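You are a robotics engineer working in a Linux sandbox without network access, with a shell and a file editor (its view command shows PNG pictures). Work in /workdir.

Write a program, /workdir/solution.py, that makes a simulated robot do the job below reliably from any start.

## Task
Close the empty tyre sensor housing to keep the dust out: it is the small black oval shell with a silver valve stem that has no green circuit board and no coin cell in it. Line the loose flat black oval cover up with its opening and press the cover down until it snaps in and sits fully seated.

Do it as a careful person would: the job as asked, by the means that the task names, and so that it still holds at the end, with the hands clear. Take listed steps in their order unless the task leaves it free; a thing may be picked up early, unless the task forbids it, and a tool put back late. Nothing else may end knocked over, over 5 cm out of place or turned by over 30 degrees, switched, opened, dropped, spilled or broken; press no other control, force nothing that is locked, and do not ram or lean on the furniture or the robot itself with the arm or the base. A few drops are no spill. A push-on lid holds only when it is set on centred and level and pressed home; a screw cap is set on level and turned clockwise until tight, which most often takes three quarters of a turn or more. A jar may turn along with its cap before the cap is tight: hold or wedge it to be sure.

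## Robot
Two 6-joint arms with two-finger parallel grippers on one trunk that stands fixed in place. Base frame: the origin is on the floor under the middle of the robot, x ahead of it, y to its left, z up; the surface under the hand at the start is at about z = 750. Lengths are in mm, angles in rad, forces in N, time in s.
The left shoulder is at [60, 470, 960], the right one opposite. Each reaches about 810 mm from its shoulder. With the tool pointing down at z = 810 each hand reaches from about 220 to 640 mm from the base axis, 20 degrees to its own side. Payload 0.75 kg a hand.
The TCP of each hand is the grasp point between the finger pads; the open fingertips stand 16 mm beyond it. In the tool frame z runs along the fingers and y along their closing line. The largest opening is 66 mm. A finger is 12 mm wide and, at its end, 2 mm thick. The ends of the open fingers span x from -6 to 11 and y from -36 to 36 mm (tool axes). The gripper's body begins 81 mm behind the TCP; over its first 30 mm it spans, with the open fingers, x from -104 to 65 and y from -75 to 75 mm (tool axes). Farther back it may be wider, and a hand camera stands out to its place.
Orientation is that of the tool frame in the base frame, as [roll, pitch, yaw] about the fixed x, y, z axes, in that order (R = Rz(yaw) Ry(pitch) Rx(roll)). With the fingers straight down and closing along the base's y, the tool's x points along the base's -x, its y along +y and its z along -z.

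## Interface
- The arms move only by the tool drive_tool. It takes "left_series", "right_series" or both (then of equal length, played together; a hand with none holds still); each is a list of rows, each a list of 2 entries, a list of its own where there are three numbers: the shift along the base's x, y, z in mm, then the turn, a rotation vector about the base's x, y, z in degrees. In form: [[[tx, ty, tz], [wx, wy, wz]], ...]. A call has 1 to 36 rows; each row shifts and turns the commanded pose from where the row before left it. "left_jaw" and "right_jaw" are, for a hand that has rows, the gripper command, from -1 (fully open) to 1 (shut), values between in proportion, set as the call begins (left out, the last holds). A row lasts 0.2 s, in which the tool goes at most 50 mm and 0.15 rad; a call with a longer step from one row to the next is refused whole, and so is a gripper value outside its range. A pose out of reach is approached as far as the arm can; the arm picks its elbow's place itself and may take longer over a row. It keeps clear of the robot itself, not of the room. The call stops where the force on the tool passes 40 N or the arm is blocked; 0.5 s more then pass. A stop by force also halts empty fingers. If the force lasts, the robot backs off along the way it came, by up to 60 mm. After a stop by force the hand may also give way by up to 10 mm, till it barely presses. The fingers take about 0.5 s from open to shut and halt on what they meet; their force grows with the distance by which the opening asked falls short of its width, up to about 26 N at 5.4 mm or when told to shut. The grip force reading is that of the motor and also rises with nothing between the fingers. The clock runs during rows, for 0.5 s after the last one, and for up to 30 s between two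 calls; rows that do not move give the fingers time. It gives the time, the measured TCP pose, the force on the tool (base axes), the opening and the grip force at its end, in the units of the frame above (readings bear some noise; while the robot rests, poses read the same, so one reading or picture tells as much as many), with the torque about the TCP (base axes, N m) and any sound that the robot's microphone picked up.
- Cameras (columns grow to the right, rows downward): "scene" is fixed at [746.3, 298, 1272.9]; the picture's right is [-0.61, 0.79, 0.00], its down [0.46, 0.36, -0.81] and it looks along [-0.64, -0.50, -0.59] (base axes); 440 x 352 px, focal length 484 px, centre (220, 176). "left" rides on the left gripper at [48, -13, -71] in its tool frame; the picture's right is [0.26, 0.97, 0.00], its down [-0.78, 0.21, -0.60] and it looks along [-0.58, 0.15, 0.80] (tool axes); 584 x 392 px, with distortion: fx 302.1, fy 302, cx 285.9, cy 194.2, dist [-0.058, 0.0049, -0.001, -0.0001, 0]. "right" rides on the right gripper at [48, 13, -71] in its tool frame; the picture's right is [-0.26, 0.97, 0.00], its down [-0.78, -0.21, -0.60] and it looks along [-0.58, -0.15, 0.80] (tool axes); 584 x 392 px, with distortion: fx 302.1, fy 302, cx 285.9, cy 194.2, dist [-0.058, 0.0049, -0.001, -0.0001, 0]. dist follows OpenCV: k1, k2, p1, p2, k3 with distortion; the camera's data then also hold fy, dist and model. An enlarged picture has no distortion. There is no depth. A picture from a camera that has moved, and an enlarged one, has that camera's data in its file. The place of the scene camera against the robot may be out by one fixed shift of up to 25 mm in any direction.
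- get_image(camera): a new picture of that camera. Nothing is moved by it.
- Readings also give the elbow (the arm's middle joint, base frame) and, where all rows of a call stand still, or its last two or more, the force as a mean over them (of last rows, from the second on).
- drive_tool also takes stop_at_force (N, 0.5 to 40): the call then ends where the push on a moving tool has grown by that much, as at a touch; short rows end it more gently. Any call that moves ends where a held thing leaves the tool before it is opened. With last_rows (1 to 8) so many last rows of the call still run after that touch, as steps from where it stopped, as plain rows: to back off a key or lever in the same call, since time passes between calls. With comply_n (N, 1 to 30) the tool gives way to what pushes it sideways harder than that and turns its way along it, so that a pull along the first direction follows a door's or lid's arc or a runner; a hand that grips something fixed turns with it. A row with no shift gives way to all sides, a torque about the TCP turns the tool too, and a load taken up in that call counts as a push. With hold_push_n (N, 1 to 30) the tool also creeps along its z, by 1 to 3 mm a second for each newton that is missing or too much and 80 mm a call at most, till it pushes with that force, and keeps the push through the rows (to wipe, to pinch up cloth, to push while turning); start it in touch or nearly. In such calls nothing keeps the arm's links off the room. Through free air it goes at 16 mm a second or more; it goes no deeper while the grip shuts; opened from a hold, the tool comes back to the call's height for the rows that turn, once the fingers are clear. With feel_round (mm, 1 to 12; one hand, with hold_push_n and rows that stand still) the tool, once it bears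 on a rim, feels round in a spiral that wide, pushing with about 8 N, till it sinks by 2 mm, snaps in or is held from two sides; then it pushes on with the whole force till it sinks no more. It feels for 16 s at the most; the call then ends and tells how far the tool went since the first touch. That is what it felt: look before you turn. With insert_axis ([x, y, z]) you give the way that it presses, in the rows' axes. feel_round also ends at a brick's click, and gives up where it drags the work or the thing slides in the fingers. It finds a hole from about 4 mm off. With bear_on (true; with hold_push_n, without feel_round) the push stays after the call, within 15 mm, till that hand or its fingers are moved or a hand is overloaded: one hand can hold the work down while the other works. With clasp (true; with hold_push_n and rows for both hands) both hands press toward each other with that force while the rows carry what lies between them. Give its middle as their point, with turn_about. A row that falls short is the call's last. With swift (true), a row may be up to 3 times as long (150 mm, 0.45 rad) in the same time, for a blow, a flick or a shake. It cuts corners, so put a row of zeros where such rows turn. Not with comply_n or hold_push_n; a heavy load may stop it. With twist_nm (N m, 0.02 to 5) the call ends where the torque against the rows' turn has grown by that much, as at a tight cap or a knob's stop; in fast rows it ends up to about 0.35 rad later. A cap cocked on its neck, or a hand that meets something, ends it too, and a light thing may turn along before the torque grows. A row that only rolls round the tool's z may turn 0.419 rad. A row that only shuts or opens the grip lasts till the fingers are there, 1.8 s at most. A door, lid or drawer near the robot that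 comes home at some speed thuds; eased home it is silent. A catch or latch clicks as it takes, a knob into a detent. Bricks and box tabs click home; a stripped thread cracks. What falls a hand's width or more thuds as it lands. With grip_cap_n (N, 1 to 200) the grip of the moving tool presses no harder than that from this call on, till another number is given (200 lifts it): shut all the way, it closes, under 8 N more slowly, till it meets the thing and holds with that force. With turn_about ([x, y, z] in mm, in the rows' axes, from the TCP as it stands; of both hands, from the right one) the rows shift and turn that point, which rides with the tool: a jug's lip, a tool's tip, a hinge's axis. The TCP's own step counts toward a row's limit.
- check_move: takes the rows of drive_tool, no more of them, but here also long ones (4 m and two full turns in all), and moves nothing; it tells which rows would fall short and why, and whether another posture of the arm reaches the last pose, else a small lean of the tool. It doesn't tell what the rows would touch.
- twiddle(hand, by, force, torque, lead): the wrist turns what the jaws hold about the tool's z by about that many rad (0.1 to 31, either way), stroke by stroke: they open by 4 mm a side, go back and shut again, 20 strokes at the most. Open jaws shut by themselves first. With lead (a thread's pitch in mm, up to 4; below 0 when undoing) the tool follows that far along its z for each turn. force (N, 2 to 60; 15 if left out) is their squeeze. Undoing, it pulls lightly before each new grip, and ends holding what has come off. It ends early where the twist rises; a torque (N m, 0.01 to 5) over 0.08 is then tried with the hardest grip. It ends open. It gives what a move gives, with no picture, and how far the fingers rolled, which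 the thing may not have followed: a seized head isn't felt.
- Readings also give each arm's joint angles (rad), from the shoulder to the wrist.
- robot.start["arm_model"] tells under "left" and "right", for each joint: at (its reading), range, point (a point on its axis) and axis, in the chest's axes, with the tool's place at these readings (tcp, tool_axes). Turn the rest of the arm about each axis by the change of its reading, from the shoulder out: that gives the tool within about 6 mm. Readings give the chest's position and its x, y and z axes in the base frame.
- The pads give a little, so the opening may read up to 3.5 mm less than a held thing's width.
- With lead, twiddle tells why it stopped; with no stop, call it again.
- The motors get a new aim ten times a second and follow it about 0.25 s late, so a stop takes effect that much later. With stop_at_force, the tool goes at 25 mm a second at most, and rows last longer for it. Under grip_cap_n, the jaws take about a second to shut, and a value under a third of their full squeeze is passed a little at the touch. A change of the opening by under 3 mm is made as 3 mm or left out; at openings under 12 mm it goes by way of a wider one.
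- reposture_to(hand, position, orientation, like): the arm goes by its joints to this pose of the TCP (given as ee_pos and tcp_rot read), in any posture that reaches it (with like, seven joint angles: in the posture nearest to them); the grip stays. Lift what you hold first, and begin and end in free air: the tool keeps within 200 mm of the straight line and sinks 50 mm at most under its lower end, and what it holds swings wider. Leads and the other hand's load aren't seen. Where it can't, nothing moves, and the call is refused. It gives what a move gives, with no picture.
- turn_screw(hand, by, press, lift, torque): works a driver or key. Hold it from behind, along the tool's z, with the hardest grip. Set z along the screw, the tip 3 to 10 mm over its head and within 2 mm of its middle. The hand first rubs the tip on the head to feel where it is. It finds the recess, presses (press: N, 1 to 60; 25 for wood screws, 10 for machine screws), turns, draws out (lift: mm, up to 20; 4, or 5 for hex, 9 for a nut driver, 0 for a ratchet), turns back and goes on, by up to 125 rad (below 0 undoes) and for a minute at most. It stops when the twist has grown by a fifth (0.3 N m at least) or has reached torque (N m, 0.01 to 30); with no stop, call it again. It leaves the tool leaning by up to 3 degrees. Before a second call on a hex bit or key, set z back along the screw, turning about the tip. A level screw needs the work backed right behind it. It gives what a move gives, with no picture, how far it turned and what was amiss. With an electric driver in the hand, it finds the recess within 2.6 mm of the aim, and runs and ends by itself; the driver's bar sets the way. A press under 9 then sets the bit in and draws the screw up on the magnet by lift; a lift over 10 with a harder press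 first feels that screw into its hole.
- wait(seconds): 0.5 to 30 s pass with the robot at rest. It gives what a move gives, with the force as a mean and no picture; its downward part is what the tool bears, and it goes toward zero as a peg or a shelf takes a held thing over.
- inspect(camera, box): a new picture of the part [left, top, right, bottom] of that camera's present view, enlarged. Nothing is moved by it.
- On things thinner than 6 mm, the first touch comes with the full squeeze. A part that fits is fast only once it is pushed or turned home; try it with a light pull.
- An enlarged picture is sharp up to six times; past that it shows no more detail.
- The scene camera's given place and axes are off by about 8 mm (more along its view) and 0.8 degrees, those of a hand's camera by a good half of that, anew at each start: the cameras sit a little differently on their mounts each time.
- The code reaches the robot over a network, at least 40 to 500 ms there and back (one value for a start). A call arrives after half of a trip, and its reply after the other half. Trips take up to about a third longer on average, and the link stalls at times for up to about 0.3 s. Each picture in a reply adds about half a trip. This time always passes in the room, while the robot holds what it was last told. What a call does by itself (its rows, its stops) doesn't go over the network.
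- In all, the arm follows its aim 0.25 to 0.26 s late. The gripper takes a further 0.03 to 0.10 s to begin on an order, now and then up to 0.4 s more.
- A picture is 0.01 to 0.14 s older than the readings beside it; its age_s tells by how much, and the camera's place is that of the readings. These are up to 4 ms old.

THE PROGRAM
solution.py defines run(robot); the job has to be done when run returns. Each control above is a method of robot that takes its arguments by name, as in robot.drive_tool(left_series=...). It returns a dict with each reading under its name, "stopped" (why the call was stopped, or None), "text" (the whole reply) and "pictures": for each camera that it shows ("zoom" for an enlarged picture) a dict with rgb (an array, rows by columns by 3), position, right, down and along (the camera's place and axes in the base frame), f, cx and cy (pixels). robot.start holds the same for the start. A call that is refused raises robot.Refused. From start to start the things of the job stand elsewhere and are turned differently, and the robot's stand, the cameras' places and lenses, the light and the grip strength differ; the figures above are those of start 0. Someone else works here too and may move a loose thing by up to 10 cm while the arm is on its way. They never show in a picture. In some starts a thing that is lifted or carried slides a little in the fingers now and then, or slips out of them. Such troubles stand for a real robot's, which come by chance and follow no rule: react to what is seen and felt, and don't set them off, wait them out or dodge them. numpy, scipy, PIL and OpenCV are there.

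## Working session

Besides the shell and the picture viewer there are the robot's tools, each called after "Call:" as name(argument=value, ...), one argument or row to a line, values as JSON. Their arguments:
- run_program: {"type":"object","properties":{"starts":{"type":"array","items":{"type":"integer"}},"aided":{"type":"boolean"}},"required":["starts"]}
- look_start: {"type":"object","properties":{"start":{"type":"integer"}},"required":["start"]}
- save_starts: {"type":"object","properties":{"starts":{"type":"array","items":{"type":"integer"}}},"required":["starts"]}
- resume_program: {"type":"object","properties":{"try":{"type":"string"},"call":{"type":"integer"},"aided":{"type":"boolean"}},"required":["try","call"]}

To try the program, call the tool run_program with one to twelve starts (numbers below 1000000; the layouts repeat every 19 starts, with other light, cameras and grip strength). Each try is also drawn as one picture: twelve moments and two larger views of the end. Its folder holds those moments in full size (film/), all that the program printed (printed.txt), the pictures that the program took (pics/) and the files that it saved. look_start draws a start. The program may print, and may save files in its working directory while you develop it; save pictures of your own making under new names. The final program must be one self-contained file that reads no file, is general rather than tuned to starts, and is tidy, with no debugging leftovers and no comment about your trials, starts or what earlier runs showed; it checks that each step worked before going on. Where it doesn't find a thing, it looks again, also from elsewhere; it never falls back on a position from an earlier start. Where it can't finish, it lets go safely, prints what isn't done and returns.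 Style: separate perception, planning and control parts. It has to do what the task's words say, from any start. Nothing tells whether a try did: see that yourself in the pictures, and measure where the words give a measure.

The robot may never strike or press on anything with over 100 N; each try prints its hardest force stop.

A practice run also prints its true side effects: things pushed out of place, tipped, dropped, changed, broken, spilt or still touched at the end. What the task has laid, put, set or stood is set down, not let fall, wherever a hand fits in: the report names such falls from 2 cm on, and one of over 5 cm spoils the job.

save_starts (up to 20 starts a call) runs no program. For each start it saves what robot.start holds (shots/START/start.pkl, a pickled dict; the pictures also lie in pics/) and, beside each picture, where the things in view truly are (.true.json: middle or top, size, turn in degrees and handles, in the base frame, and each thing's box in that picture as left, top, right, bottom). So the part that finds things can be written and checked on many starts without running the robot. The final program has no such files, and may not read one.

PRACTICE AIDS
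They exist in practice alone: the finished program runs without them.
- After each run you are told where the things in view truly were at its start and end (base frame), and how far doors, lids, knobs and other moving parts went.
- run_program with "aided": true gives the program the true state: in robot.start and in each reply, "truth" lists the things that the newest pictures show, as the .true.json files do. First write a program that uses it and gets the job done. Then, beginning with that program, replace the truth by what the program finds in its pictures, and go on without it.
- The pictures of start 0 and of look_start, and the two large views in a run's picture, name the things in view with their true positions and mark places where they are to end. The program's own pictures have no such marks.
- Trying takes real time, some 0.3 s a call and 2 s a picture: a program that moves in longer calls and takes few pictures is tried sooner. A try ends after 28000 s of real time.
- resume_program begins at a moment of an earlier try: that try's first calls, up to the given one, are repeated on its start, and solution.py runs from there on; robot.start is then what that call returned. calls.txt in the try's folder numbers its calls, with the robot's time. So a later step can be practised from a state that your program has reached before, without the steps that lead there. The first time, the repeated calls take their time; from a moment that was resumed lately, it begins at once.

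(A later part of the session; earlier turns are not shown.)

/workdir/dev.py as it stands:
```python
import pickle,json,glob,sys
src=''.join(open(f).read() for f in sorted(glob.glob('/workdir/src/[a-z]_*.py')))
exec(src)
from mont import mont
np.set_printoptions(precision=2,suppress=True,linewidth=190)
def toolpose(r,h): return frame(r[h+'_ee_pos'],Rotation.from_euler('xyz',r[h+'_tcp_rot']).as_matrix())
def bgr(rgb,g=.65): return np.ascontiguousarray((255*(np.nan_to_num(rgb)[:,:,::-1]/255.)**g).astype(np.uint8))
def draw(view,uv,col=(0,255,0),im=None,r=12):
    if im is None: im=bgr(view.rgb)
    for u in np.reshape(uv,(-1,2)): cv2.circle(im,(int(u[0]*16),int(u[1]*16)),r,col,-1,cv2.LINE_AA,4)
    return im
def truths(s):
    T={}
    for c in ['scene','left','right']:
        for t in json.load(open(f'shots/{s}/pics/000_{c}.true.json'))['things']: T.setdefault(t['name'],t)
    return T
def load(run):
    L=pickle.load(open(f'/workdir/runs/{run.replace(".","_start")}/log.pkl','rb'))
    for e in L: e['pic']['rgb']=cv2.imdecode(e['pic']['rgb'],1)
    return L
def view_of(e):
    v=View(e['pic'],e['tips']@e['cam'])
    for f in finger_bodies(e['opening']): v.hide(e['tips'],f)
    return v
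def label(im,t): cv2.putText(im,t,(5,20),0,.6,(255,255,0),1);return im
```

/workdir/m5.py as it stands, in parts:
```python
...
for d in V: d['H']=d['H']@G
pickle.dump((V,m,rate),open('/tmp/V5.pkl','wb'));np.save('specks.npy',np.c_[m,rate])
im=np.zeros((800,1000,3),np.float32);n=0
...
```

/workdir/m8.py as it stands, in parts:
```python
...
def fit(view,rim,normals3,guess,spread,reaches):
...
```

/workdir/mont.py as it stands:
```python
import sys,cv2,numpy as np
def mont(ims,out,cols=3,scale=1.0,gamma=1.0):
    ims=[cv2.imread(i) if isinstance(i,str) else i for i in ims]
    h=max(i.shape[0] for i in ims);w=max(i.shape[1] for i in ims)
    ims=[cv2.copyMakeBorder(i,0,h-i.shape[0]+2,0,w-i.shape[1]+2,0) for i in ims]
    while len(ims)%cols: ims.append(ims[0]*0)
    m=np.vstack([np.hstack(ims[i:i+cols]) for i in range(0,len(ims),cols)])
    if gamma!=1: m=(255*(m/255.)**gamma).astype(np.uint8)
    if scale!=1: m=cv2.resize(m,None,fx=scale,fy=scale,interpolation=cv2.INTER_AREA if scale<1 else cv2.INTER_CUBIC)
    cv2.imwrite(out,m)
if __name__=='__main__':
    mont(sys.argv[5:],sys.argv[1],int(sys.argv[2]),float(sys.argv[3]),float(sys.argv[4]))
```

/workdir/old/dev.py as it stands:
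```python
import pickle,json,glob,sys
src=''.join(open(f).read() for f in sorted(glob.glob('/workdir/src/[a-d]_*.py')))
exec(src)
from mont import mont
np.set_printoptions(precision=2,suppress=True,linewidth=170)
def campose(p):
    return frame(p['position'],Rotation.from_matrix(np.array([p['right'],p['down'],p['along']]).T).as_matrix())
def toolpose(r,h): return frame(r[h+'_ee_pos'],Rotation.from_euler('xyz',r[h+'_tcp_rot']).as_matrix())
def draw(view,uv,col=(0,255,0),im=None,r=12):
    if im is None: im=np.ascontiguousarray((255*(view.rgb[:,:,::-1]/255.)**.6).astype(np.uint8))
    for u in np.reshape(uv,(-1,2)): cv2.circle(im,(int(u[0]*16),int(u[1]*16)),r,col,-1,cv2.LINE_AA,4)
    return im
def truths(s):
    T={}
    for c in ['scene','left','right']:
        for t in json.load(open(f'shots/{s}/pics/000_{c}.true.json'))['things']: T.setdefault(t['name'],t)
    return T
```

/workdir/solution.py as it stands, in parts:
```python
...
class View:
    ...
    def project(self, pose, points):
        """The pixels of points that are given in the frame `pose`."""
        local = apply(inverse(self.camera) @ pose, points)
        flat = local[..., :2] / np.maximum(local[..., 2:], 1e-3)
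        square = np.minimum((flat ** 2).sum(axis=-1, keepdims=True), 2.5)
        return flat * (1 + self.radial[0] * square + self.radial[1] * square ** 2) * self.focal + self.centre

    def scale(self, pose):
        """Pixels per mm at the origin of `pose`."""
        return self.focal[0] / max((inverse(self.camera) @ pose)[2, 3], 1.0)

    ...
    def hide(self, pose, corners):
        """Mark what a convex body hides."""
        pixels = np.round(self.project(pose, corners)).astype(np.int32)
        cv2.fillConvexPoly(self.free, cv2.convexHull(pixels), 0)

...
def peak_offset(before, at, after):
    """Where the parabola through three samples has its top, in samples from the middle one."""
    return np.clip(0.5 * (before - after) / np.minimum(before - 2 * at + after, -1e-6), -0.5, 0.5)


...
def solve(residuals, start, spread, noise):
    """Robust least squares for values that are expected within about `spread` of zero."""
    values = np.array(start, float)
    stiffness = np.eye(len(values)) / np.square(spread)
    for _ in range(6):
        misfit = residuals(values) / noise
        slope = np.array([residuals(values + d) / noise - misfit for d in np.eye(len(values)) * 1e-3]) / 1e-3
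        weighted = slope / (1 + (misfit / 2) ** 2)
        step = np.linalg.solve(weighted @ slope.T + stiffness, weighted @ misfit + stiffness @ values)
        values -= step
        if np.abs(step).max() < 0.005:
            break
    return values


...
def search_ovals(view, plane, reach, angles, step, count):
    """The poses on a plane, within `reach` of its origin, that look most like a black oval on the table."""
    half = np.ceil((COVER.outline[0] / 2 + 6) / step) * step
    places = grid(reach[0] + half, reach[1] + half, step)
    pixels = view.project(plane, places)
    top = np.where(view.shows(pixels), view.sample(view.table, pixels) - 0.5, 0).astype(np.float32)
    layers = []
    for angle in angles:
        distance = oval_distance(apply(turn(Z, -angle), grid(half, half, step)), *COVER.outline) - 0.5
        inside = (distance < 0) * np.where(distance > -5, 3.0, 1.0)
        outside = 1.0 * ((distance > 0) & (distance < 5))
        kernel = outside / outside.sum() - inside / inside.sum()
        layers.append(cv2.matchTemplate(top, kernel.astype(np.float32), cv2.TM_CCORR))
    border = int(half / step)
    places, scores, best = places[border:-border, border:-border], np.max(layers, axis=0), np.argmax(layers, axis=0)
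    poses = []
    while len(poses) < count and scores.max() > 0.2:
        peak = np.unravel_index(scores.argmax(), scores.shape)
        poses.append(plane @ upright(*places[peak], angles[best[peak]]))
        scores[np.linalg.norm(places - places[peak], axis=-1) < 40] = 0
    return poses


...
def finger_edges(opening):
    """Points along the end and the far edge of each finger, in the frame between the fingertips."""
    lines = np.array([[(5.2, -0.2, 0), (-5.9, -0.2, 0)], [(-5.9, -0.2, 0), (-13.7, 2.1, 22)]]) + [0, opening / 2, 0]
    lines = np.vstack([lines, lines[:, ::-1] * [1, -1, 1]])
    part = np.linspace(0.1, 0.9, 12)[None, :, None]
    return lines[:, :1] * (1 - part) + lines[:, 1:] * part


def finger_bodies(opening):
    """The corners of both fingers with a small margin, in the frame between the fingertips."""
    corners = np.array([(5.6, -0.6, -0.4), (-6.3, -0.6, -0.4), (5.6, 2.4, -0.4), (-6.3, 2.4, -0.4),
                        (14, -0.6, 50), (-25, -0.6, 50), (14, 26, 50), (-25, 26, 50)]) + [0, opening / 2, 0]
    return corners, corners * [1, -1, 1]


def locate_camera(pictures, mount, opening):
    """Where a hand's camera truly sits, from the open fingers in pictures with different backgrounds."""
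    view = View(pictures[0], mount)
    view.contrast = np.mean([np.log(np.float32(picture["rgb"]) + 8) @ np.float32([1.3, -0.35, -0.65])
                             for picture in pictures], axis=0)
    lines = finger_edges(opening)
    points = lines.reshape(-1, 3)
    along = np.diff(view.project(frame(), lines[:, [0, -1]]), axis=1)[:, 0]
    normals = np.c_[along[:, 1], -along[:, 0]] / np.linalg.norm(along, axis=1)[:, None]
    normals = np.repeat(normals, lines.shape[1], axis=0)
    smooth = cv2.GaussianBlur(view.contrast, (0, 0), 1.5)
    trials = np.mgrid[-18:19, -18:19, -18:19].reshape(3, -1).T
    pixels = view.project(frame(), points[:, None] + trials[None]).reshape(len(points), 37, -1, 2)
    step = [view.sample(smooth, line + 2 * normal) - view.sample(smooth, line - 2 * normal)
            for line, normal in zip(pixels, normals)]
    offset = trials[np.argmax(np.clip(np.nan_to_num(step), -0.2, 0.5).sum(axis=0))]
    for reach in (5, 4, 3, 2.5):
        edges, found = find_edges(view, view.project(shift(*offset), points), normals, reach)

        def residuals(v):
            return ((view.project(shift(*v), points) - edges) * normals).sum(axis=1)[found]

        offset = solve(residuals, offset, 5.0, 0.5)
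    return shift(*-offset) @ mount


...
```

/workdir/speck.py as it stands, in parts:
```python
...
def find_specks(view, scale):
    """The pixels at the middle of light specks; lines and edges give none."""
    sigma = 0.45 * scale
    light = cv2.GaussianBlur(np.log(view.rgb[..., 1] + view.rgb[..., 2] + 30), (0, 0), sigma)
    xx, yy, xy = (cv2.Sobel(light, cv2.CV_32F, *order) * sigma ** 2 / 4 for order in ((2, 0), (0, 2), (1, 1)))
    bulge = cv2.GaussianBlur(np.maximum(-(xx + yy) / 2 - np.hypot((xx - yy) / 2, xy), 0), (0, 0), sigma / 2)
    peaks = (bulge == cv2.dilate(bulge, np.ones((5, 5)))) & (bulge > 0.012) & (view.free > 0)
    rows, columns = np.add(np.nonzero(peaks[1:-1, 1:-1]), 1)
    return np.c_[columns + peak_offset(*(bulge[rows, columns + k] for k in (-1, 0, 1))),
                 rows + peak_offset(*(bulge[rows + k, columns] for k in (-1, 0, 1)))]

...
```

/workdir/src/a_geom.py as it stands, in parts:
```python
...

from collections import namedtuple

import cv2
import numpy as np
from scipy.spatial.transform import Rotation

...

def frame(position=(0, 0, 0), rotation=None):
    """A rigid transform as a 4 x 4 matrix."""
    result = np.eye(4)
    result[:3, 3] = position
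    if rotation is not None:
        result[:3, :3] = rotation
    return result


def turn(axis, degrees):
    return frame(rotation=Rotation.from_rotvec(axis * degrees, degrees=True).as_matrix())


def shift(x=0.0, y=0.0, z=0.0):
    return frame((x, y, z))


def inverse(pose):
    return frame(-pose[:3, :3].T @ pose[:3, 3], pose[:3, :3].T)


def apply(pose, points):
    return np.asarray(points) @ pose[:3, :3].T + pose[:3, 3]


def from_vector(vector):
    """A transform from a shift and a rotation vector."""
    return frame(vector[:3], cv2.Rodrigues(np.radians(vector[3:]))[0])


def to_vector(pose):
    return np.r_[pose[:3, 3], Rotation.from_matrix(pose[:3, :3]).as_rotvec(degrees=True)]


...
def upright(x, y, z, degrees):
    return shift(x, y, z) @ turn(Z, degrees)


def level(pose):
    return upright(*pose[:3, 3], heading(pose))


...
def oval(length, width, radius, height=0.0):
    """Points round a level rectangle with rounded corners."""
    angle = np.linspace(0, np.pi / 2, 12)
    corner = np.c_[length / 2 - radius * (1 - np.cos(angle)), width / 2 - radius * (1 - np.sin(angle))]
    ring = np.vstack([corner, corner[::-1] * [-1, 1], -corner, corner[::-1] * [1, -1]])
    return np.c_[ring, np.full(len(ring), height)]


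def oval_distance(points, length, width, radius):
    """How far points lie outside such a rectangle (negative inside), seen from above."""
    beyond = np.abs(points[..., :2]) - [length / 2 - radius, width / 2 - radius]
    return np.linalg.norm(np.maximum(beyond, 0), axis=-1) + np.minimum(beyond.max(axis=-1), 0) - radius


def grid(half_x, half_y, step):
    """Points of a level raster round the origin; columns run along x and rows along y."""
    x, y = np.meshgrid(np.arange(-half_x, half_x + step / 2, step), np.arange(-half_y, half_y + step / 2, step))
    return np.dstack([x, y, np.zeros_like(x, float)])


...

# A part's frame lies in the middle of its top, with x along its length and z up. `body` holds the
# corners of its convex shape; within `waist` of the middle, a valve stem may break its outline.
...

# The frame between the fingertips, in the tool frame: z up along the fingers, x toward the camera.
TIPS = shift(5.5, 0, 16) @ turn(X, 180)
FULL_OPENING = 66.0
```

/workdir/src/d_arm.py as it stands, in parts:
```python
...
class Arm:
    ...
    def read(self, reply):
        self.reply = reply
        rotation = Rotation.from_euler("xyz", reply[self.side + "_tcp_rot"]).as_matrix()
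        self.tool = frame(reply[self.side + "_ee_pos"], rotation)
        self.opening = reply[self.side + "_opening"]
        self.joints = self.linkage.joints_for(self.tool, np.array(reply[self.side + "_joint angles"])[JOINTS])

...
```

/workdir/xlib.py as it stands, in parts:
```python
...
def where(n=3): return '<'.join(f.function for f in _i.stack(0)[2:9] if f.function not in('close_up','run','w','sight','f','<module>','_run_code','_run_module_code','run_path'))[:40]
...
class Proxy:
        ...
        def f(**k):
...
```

View /workdir/v/a.png

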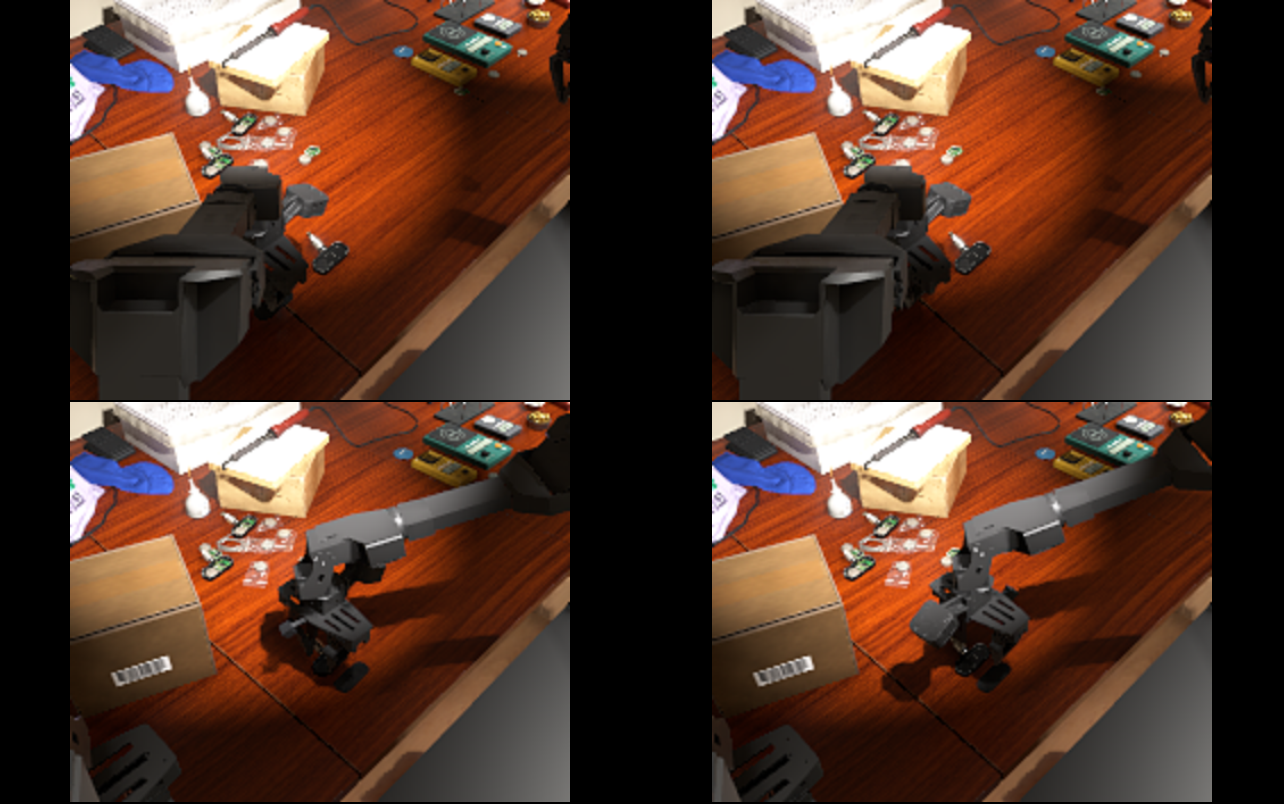

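```bash
cd /workdir && mkdir -p old/src2 && cp src/* old/src2/ && python3 - <<'EOF'
import numpy as np,textwrap
m=np.load('specks.npy');m=m[m[:,3]>=.68];print(len(m),(m[:,2]>-4).sum())
rim=m[m[:,2]>-4];rim=rim[np.argsort(np.arctan2(rim[:,1]*2,rim[:,0]))];fl=m[m[:,2]<-4];fl=fl[np.argsort(fl[:,0])]
def table(a):
    items=['(%s)'%',_'.join(('%.1f'%(round(v,1)+0.0)) for v in p[:3]) for p in a]
    return textwrap.fill(', '.join(items)+',',118,initial_indent='    ',subsequent_indent='    ').replace('_',' ')
s=open('src/a_geom.py').read()
s=s[:s.index("# A part's frame lies")].replace('''from collections import namedtuple

import cv2
import numpy as np
''','''import copy
from collections import namedtuple

import cv2
import numpy as np
from scipy.spatial import cKDTree
''')
s+='''# A part's frame lies in the middle of its top, with x along its length and z up. Its outline is a
# rounded rectangle: length, width and corner radius. The housing's valve stem points along -y.
Part = namedtuple("Part", "name outline height")
COVER = Part("cover", (65.0, 27.8, 11.1), 2.5)
HOUSING = Part("housing", (66.8, 29.7, 12.0), 10.7)
STEM = np.array([(x, y, z) for x in (-8, 8) for y in (-55, -14) for z in (-8, 15)], float)
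TABLE_HEIGHT = 750.0

# The light specks on the housing's rim and on its floor. They show in light and shade, where its black outline doesn't.
SPECKS = np.array([
'''+table(rim)+'\n'+table(fl)+'''
])

# The frame between the fingertips, in the tool frame: z up along the fingers, x toward the camera.
TIPS = shift(5.5, 0, 16) @ turn(X, 180)
FULL_OPENING = 66.0


def hull_of(part, margin=0.0):
    """The corners of a part's convex body, grown by a margin."""
    outline = np.add(part.outline, [2 * margin, 2 * margin, margin])
    return np.vstack([oval(*outline), oval(*outline, -1.0 if part is COVER else -part.height)])
'''
open('src/a_geom.py','w').write(s)
EOF
cat > src/b_vision.py <<'EOF'


# ---------------------------------------------------------------- perception

def redness(rgb):
    """How much redder each pixel is than grey plastic; full glare, which only the table gives, counts as red."""
    red, green, _ = cv2.split(cv2.GaussianBlur(rgb, (0, 0), 0.6))
    lit = (green > 15) & (red < 200)
    grey = np.percentile(red[lit] / green[lit], 2) if lit.any() else 1.0
    return np.maximum(np.maximum(red - grey * green, 0), 0.4 * (red - 120)).astype(np.float32)


class View:
    """A picture, the pose of its camera, and which parts of it are free of known things in front."""

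    def __init__(self, picture, camera):
        self.rgb = np.asarray(picture["rgb"], np.float32)
        self.camera = camera
        self.focal = np.array([picture["f"], picture.get("fy", picture["f"])], float)
        self.centre = np.array([picture["cx"], picture["cy"]], float) - 0.5
        self.radial = np.array(picture.get("dist", (0, 0)), float)[:2]
        self.size = np.array(self.rgb.shape[1::-1])
        self.red = redness(self.rgb)
        self.table = np.clip((self.red - 4) / 14, 0, 1)
        self.free = np.ones_like(self.red)

    def project(self, pose, points):
        """The pixels of points that are given in the frame `pose`."""
        local = apply(inverse(self.camera) @ pose, points)
        flat = local[..., :2] / np.maximum(local[..., 2:], 1e-3)
        square = np.minimum((flat ** 2).sum(axis=-1, keepdims=True), 2.5)
        return flat * (1 + self.radial[0] * square + self.radial[1] * square ** 2) * self.focal + self.centre

    def cast(self, pose, pixels, heights):
        """The x and y in the frame `pose` at which the pixels of an enlarged picture lie, for each height."""
        camera = inverse(pose) @ self.camera
        rays = np.c_[(pixels - self.centre) / self.focal, np.ones(len(pixels))] @ camera[:3, :3].T
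        return camera[:2, 3] + rays[:, :2] / rays[:, 2:] * (np.reshape(heights, (-1, 1, 1)) - camera[2, 3])

    def scale(self, pose):
        """Pixels per mm at the origin of `pose`."""
        return self.focal[0] / max((inverse(self.camera) @ pose)[2, 3], 40.0)

    def sample(self, image, pixels):
        pixels = np.atleast_2d(pixels).astype(np.float32)
        return cv2.remap(image, pixels[..., 0], pixels[..., 1], cv2.INTER_LINEAR, borderValue=(np.nan,) * 4)

    def without(self, pose, *bodies):
        """This view with the given convex bodies masked out."""
        view = copy.copy(self)
        view.free = self.free.copy()
        for corners in bodies:
            pixels = np.round(np.clip(self.project(pose, corners), -2e4, 2e4)).astype(np.int32)
            cv2.fillConvexPoly(view.free, cv2.convexHull(pixels), 0)
        return view

    def shows(self, pixels):
        return self.sample(self.free, pixels).reshape(pixels.shape[:-1]) > 0.99


def camera_pose(picture):
    axes = np.array([picture["right"], picture["down"], picture["along"]]).T
    return frame(picture["position"], Rotation.from_matrix(axes).as_matrix())


def peak_offset(before, at, after):
    """Where the parabola through three samples has its top, in samples from the middle one."""
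    return np.clip(0.5 * (before - after) / np.minimum(before - 2 * at + after, -1e-6), -0.5, 0.5)


def solve(residuals, start, spread, noise):
    """Robust least squares for values that are expected within about `spread` of zero."""
    values = np.array(start, float)
    stiffness = np.eye(len(values)) / np.square(spread)
    for _ in range(6):
        misfit = residuals(values) / noise
        slope = np.array([residuals(values + d) / noise - misfit for d in np.eye(len(values)) * 1e-3]) / 1e-3
        weighted = slope / (1 + (misfit / 2) ** 2)
        step = np.linalg.solve(weighted @ slope.T + stiffness, weighted @ misfit + stiffness @ values)
        values -= step
        if np.abs(step).max() < 0.005:
            break
    return values


def search_ovals(view, plane, reach, angles, step, count):
    """The poses on a plane, within `reach` of its origin, that look most like a black oval on the table."""
    half = np.ceil((COVER.outline[0] / 2 + 6) / step) * step
    places = grid(reach[0] + half, reach[1] + half, step)
    pixels = view.project(plane, places)
    top = np.where(view.shows(pixels), view.sample(view.table, pixels) - 0.5, 0).astype(np.float32)
    layers = []
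    for angle in angles:
        distance = oval_distance(apply(turn(Z, -angle), grid(half, half, step)), *COVER.outline) - 0.5
        inside = (distance < 0) * np.where(distance > -5, 3.0, 1.0)
        outside = 1.0 * ((distance > 0) & (distance < 5))
        kernel = outside / outside.sum() - inside / inside.sum()
        layers.append(cv2.matchTemplate(top, kernel.astype(np.float32), cv2.TM_CCORR))
    border = int(half / step)
    places, scores, best = places[border:-border, border:-border], np.max(layers, axis=0), np.argmax(layers, axis=0)
    poses = []
    while len(poses) < count and scores.max() > 0.2:
        peak = np.unravel_index(scores.argmax(), scores.shape)
        poses.append(plane @ upright(*places[peak], angles[best[peak]]))
        scores[np.linalg.norm(places - places[peak], axis=-1) < 30] = 0
    return poses


# ---- the cover, by the outline of its top

def outline_points(outline, count=160):
    """Evenly spread points of an outline, and their outward normals."""
    ring = oval(*outline)
    ring = np.vstack([ring, ring[:1]])
    way = np.r_[0, np.cumsum(np.linalg.norm(np.diff(ring, axis=0), axis=1))]
    points = np.array([np.interp(np.arange(count) / count * way[-1], way, values) for values in ring.T]).T
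    normals = np.cross(np.roll(points, -1, axis=0) - np.roll(points, 1, axis=0), Z)
    return points, normals / np.linalg.norm(normals, axis=1, keepdims=True)


def find_edges(view, pixels, normals, reach):
    """Near each pixel, the first step outward from grey plastic to red table or dark shade, and whether there is one."""
    steps = np.arange(-np.ceil(reach) - 4.5, np.ceil(reach) + 4.6, 0.5)
    tangents = np.c_[-normals[:, 1], normals[:, 0]]
    lines = pixels[:, None] + steps[None, :, None] * normals[:, None]
    image = np.dstack([view.red, view.rgb[..., 2]])
    profiles = np.mean([view.sample(image, lines + k * tangents[:, None]) for k in range(-3, 4)], axis=0)
    red, blue = np.lib.stride_tricks.sliding_window_view(profiles.transpose(2, 0, 1), 17, axis=2)
    kernel = np.arange(-8, 9) * np.exp(-0.5 * (np.arange(-8, 9) / 2.4) ** 2)
    kernel /= kernel[9:].sum()
    rise = np.nan_to_num(np.maximum(red @ kernel, 0) + 0.7 * np.maximum(-blue @ kernel, 0))
    before, at, after = rise[:, :-2], rise[:, 1:-1], rise[:, 2:]
    clutter = np.nan_to_num(3 * red[:, 1:-1, 0] + 0.2 * blue[:, 1:-1, 0]) + 4
    peaks = np.where((at >= before) & (at >= after), at / (at + clutter), 0)
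    first = np.maximum.accumulate(np.pad(peaks, ((0, 0), (1, 0)))[:, :-1], axis=1) < 0.25
    scores = peaks * np.where(first, 1, 0.3) * np.exp(-0.5 * (steps[9:-9] / reach) ** 2)
    best = np.arange(len(pixels)), scores.argmax(axis=1)
    offset = steps[9:-9][best[1]] + 0.5 * peak_offset(before[best], at[best], after[best])
    return pixels + offset[:, None] * normals, peaks[best] > 0.2


def fit_cover(view, guess, spread, reaches):
    """Fit the cover's outline to the picture; gives its pose and the share of the visible outline that was found.

    `spread` tells how far the guess may be off along and about its own axes, and `reaches` how far
    to search in each round. A seventh value takes up how far the picture's blur shifts all edges.
    """
    points, outward = outline_points(COVER.outline)
    values, scale, share = np.zeros(7), view.scale(guess), 0.0
    for reach in reaches:
        reach = max(reach * scale, 2.0)
        pose = guess @ from_vector(values[:6])
        pixels = view.project(pose, points)
        tangents = view.project(pose, points + 0.1 * np.cross(Z, outward)) - pixels
        normals = np.c_[-tangents[:, 1], tangents[:, 0]] / np.linalg.norm(tangents, axis=1, keepdims=True)
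        usable = view.shows(pixels + 4 * normals) & view.shows(pixels)
        edges, found = find_edges(view, pixels, normals, reach)
        found &= usable
        if found.sum() < 25:
            return pose, 0.0

        def residuals(v):
            return ((view.project(guess @ from_vector(v[:6]), points) - edges) * normals).sum(axis=1)[found] + v[6]

        values = solve(residuals, values, np.r_[spread, 0.5], max(reach / 5, 0.6))
        share = np.sum(np.abs(residuals(values)) < max(1.2, 0.3 * scale)) / usable.sum()
    return guess @ from_vector(values[:6]), share


def looks_plain(view, pose):
    """Whether the oval at a pose is evenly grey, apart from the mark near the cover's middle."""
    places = grid(26, 9, 0.25)
    pixels = view.project(pose, places)
    wanted = view.shows(pixels) & (np.abs(places[..., 0]) > 4)
    if wanted.mean() < 0.3:
        return False
    light = np.log(cv2.GaussianBlur(np.nan_to_num(view.sample(view.rgb, pixels))[..., 1], (0, 0), 1) + 15)
    marks = np.abs(light - cv2.medianBlur(light, 5)) + cv2.morphologyEx(light, cv2.MORPH_TOPHAT, np.ones((9, 9)))
    return np.mean(marks[wanted] > 0.25) < 0.01 and view.sample(view.table, pixels)[wanted].mean() < 0.4


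def locate_cover(view, guess, reach):
    """The cover's pose from a guess that is off by up to `reach`, or None where it isn't to be seen."""
    starts = search_ovals(view, guess, (reach, reach), range(-15, 16, 3), 1.0, 1) + [guess]
    fits = [fit_cover(view, start, [3, 3, 8, 4, 4, 3], (3, 2, 1.5, 0.7, 0.5)) for start in starts]
    pose, share = max(fits, key=lambda fit: fit[1])
    return pose if share > 0.7 and looks_plain(view, pose) else None


# ---- the housing, by its specks

def find_specks(view, scale):
    """The pixels at the middle of light specks; lines and edges give none."""
    sigma = 0.45 * scale
    light = cv2.GaussianBlur(np.log(view.rgb[..., 1] + view.rgb[..., 2] + 30), (0, 0), sigma)
    xx, yy, xy = (cv2.Sobel(light, cv2.CV_32F, *order) * sigma ** 2 / 4 for order in ((2, 0), (0, 2), (1, 1)))
    bulge = cv2.GaussianBlur(np.maximum(-(xx + yy) / 2 - np.hypot((xx - yy) / 2, xy), 0), (0, 0), sigma / 2)
    peaks = (bulge == cv2.dilate(bulge, np.ones((5, 5)))) & (bulge > 0.012) & (view.free > 0)
    rows, columns = np.add(np.nonzero(peaks[1:-1, 1:-1]), 1)
    return np.c_[columns + peak_offset(*(bulge[rows, columns + k] for k in (-1, 0, 1))),
                 rows + peak_offset(*(bulge[rows + k, columns] for k in (-1, 0, 1)))]


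def vote_poses(view, specks, guess, reach, angles, heights, count):
    """The poses near a guess for which most pairs of a known and a seen speck agree."""
    cell, candidates = 0.5, []
    half = int(reach / cell)
    size = 2 * half + 1
    for height in heights:
        places = view.cast(guess, specks, SPECKS[:, 2] + height)
        for angle in angles:
            cells = np.round((places - apply(turn(Z, angle), SPECKS)[:, None, :2]) / cell).reshape(-1, 2) + half
            cells = cells[((cells >= 0) & (cells < size)).all(axis=1)].astype(int)
            votes = np.bincount(cells @ [size, 1], minlength=size ** 2).reshape(size, size).astype(np.float32)
            votes = cv2.GaussianBlur(votes, (0, 0), 0.9) - cv2.GaussianBlur(votes, (0, 0), 3)
            x, y = (np.array(np.unravel_index(votes.argmax(), votes.shape)) - half) * cell
            candidates.append((votes.max(), guess @ upright(x, y, height, angle)))
    return [pose for _, pose in sorted(candidates, key=lambda candidate: -candidate[0])[:count]]


def fit_specks(view, specks, guess, spread, reaches):
    """Fit the known specks to the seen ones; gives the pose, and which of them match and which are in view."""
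    values, scale, tree = np.zeros(6), view.scale(guess), cKDTree(specks)
    for reach in reaches:
        pixels = view.project(guess @ from_vector(values), SPECKS)
        distance, nearest = tree.query(pixels)
        visible = view.shows(pixels)
        paired = visible & (distance < reach * scale)
        if paired.sum() < 3:
            break

        def residuals(v):
            return (view.project(guess @ from_vector(v), SPECKS[paired]) - specks[nearest[paired]]).ravel()

        values = solve(residuals, values, spread, reach * scale / 3)
    return guess @ from_vector(values), visible & (distance < 0.35 * scale), visible


def match_housing(view, guess, reach, angles, heights, spread, reaches):
    """The best of several fits of the housing's specks."""
    specks = find_specks(view, view.scale(guess))
    if len(specks) < 3:
        return guess, np.zeros(len(SPECKS), bool), np.ones(len(SPECKS), bool)
    starts = vote_poses(view, specks, guess, reach, angles, heights, 6)
    return max((fit_specks(view, specks, start, spread, reaches) for start in starts), key=lambda fit: fit[1].sum())


def locate_housing(view, guess, reach):
    """The empty housing's pose from a guess that is off by up to `reach` and may be end for end, or None."""
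    angles = np.r_[-15:16:3, 165:196:3]
    pose, matched, visible = match_housing(view, guess, reach, angles, (-14, -7, 0, 7, 14), np.array([3, 3, 8, 5, 5, 3]),
                                           (1.2, 1.2, 0.9, 0.9, 0.6, 0.5, 0.5))
    on_floor = matched & (SPECKS[:, 2] < -4)
    return pose if matched.sum() >= max(22, 0.33 * visible.sum()) and on_floor.sum() >= 4 else None


def follow_housing(view, guess):
    """The housing's pose from a close guess, where only one end of it may be in view, or None."""
    pose, matched, visible = match_housing(view, guess, 4, (-1.5, 0, 1.5), (0,), np.array([2, 2, 0.7, 0.15, 0.15, 0.6]),
                                           (0.7, 0.5, 0.5, 0.4))
    return pose if matched.sum() >= max(5, 0.45 * visible.sum()) else None


LOCATE = {COVER: locate_cover, HOUSING: locate_housing}


# ---- the fingers

def finger_edges(opening):
    """Points along the end and the far edge of each finger, in the frame between the fingertips."""
    lines = np.array([[(5.2, -0.2, 0), (-5.9, -0.2, 0)], [(-5.9, -0.2, 0), (-13.7, 2.1, 22)]]) + [0, opening / 2, 0]
    lines = np.vstack([lines, lines[:, ::-1] * [1, -1, 1]])
    part = np.linspace(0.1, 0.9, 12)[None, :, None]
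    return lines[:, :1] * (1 - part) + lines[:, 1:] * part


def finger_bodies(opening):
    """The corners of both fingers with a small margin, in the frame between the fingertips."""
    corners = np.array([(5.6, -0.6, -0.4), (-6.3, -0.6, -0.4), (5.6, 2.4, -0.4), (-6.3, 2.4, -0.4),
                        (14, -0.6, 50), (-25, -0.6, 50), (14, 26, 50), (-25, 26, 50)]) + [0, opening / 2, 0]
    return corners, corners * [1, -1, 1]


def locate_camera(pictures, mount, opening):
    """Where a hand's camera truly sits, from the open fingers in pictures with different backgrounds."""
    view = View(pictures[0], mount)
    contrast = np.mean([np.log(np.float32(picture["rgb"]) + 8) @ np.float32([1.3, -0.35, -0.65])
                        for picture in pictures], axis=0)
    lines = finger_edges(opening)
    points = lines.reshape(-1, 3)
    along = np.diff(view.project(frame(), lines[:, [0, -1]]), axis=1)[:, 0]
    normals = np.c_[along[:, 1], -along[:, 0]] / np.linalg.norm(along, axis=1)[:, None]
    normals = np.repeat(normals, lines.shape[1], axis=0)
    offset = np.zeros(3)
    for step, blur, cap in ((1.0, 1.5, 0.5), (0.08, 0.8, 1.0)):
        smooth = cv2.GaussianBlur(contrast, (0, 0), blur)
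        trials = offset + step * np.mgrid[-18:19, -18:19, -18:19].reshape(3, -1).T
        pixels = view.project(frame(), points[:, None] + trials[None]).reshape(len(points), 37, -1, 2)
        rise = [view.sample(smooth, line + 1.3 * blur * normal) - view.sample(smooth, line - 1.3 * blur * normal)
                for line, normal in zip(pixels, normals)]
        offset = trials[np.argmax(np.clip(np.nan_to_num(rise), -0.2, cap).sum(axis=0))]
    return shift(*-offset) @ mount
EOF
python3 - <<'EOF'
s=open('/workdir/dev.py').read()
s=s.replace('''    for f in finger_bodies(e['opening']): v.hide(e['tips'],f)
    return v''','''    return v.without(e['tips'],*finger_bodies(e['opening']))''')
open('/workdir/dev.py','w').write(s)
EOF
cat > t11.py <<'EOF'
from dev import *
import time
rng=np.random.default_rng(0)
V,m,rate=pickle.load(open('/tmp/V5.pkl','rb'));bad=[];E=[];t0=time.time()
for d in V[::2]:
    v=view_of(d['e']);g=level(d['H'])@upright(*rng.uniform(-8,8,3),rng.uniform(-10,10)+180*rng.integers(2))
    H=locate_housing(v,g,15);c=locate_cover(v,g,15)
    if H is None or c is not None: bad.append((d['id'],H is None,c is not None))
    else: E.append(to_vector(inverse(d['H'])@H))
print(bad,np.std(E,0),np.abs(E).max(0),(time.time()-t0)/len(E))
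P=pickle.load(open('/tmp/P.pkl','rb'));R=[]
for d in P:
    v=d['v'];g=level(d['C'])@upright(*rng.uniform(-6,6,3),rng.uniform(-10,10));C=locate_cover(v,g,10);h=locate_housing(v,g,10)
    if C is None or h is not None: print(d['id'],C is None,h is not None);continue
    T=inverse(d['H'])@C;R.append(np.r_[T[2,3],np.degrees(T[:2,2])])
print(np.mean(R,0),np.std(R,0),np.abs(R).max(0))
import importlib.util
old={};exec(''.join(open(f).read() for f in sorted(glob.glob('old/src2/[a-b]_*.py'))),old)
EOF
python3 t11.py; ls runs/025_start2/pics | head -8
```

```text
87 41
[] [0.05 0.04 0.12 0.06 0.07 0.03] [0.17 0.19 0.38 0.13 0.2  0.08] 0.2757164144515991
025.2:26 True False
025.10:42 True False
[-8.16 -0.13  0.18] [0.86 0.78 1.1 ] [10.19  2.55  2.74]
000_left.json
000_left.png
000_right.json
000_right.png
000_scene.json
000_scene.png
003_left.json
003_left.png
```

```bash
cd /workdir && cat > t12.py <<'EOF'
from dev import *
import os
old={};exec(''.join(open(f).read() for f in sorted(glob.glob('old/src2/[a-b]_*.py'))),old)
def pic(f):
    j=json.load(open(f[:-4]+'.json'));j=j.get('camera',j) if isinstance(j.get('camera'),dict) else j;j['rgb']=cv2.imread(f)[...,::-1];return j
for r in ('025_start2','025_start6','025_start10','024_start5','021_start1','021_start3','021_start7','021_start11','021_start13','021_start16'):
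    s=int(r.split('start')[1]);st=pickle.load(open(f'shots/{s}/start.pkl','rb'))
    for h in('left','right'):
        fs=sorted(glob.glob(f'runs/{r}/pics/*_{h}.png'));p=[st['pictures'][h],dict(rgb=cv2.imread(fs[1])[...,::-1])]
        mount=inverse(toolpose(st,h)@TIPS)@camera_pose(p[0])
        a=locate_camera(p,mount,st[h+'_opening']);b=old['locate_camera'](p,mount,st[h+'_opening'])
        print(r,h,(a-mount)[:3,3],(a-b)[:3,3])
EOF
python3 t12.py
```

```text
025_start2 left [-0.24 -1.84  7.44] [-0.16  0.09 -0.39]
025_start2 right [ 2.92 -0.76  1.  ] [-0.41  0.4  -0.6 ]
025_start6 left [ 1.04  0.76 -0.6 ] [-0.61 -0.2  -0.67]
025_start6 right [ 1.76 -0.36 -1.76] [-0.07  0.34 -0.75]
025_start10 left [-3.4   1.92 -3.28] [-0.4   0.24 -0.72]
025_start10 right [-6.16  3.84 -4.6 ] [-0.84  0.04 -0.39]
024_start5 left [ 1.52 -0.84 -2.6 ] [-0.18  0.06  0.03]
024_start5 right [ 0.04 -5.32  1.52] [-0.17 -0.26  0.21]
021_start1 left [ 2.28 -1.4   2.52] [-0.21 -0.27 -0.57]
021_start1 right [ 1.24  1.24 -5.68] [-0.12  0.33 -0.69]
021_start3 left [-2.64 -5.92 -6.2 ] [-2.21  0.89 -4.69]
021_start3 right [ 7.04 -3.32  4.32] [-1.05  0.2  -0.87]
021_start7 left [ 7.68 -2.24  8.4 ] [ 0.13 -0.09  0.08]
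021_start7 right [-3.72 -2.32 -5.36] [-0.61  0.12 -1.11]
021_start11 left [-2.92 -7.   -4.68] [-3.15  1.28 -5.29]
021_start11 right [-0.52  8.92 -4.44] [-0.15  0.25 -0.82]
021_start13 left [-0.48  4.36 -6.64] [-0.29 -0.33  0.15]
021_start13 right [ 5.68 -8.32  0.28] [-0.24  0.38 -0.55]
021_start16 left [-1.44 -0.16 -4.2 ] [-0.08 -0.2  -0.33]
021_start16 right [11.16 -5.6   6.  ] [-0.34  0.41 -0.9 ]
```

```bash
cd /workdir && cat >> t12.py <<'EOF'
o=[]
for r,h in (('021_start3','left'),('021_start11','left'),('025_start10','left')):
    s=int(r.split('start')[1]);st=pickle.load(open(f'shots/{s}/start.pkl','rb'))
    fs=sorted(glob.glob(f'runs/{r}/pics/*_{h}.png'));p=[st['pictures'][h],dict(rgb=cv2.imread(fs[1])[...,::-1])]
    mount=inverse(toolpose(st,h)@TIPS)@camera_pose(p[0])
    a=locate_camera(p,mount,st[h+'_opening']);b=old['locate_camera'](p,mount,st[h+'_opening'])
    for q in p:
        im=cv2.resize(bgr(q['rgb'],.6),None,fx=2.5,fy=2.5,interpolation=cv2.INTER_CUBIC)
        for M,c in((a,(0,255,0)),(b,(255,0,255))):
            v=View(p[0],M);draw(v,(v.project(frame(),finger_edges(st[h+'_opening']))+.5)*2.5-.5,c,im,14)
        o.append(im[300:700,300:1150])
mont(o,'v/a.png',2,1)
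EOF
python3 t12.py >/dev/null
```

```text
(no output)
```

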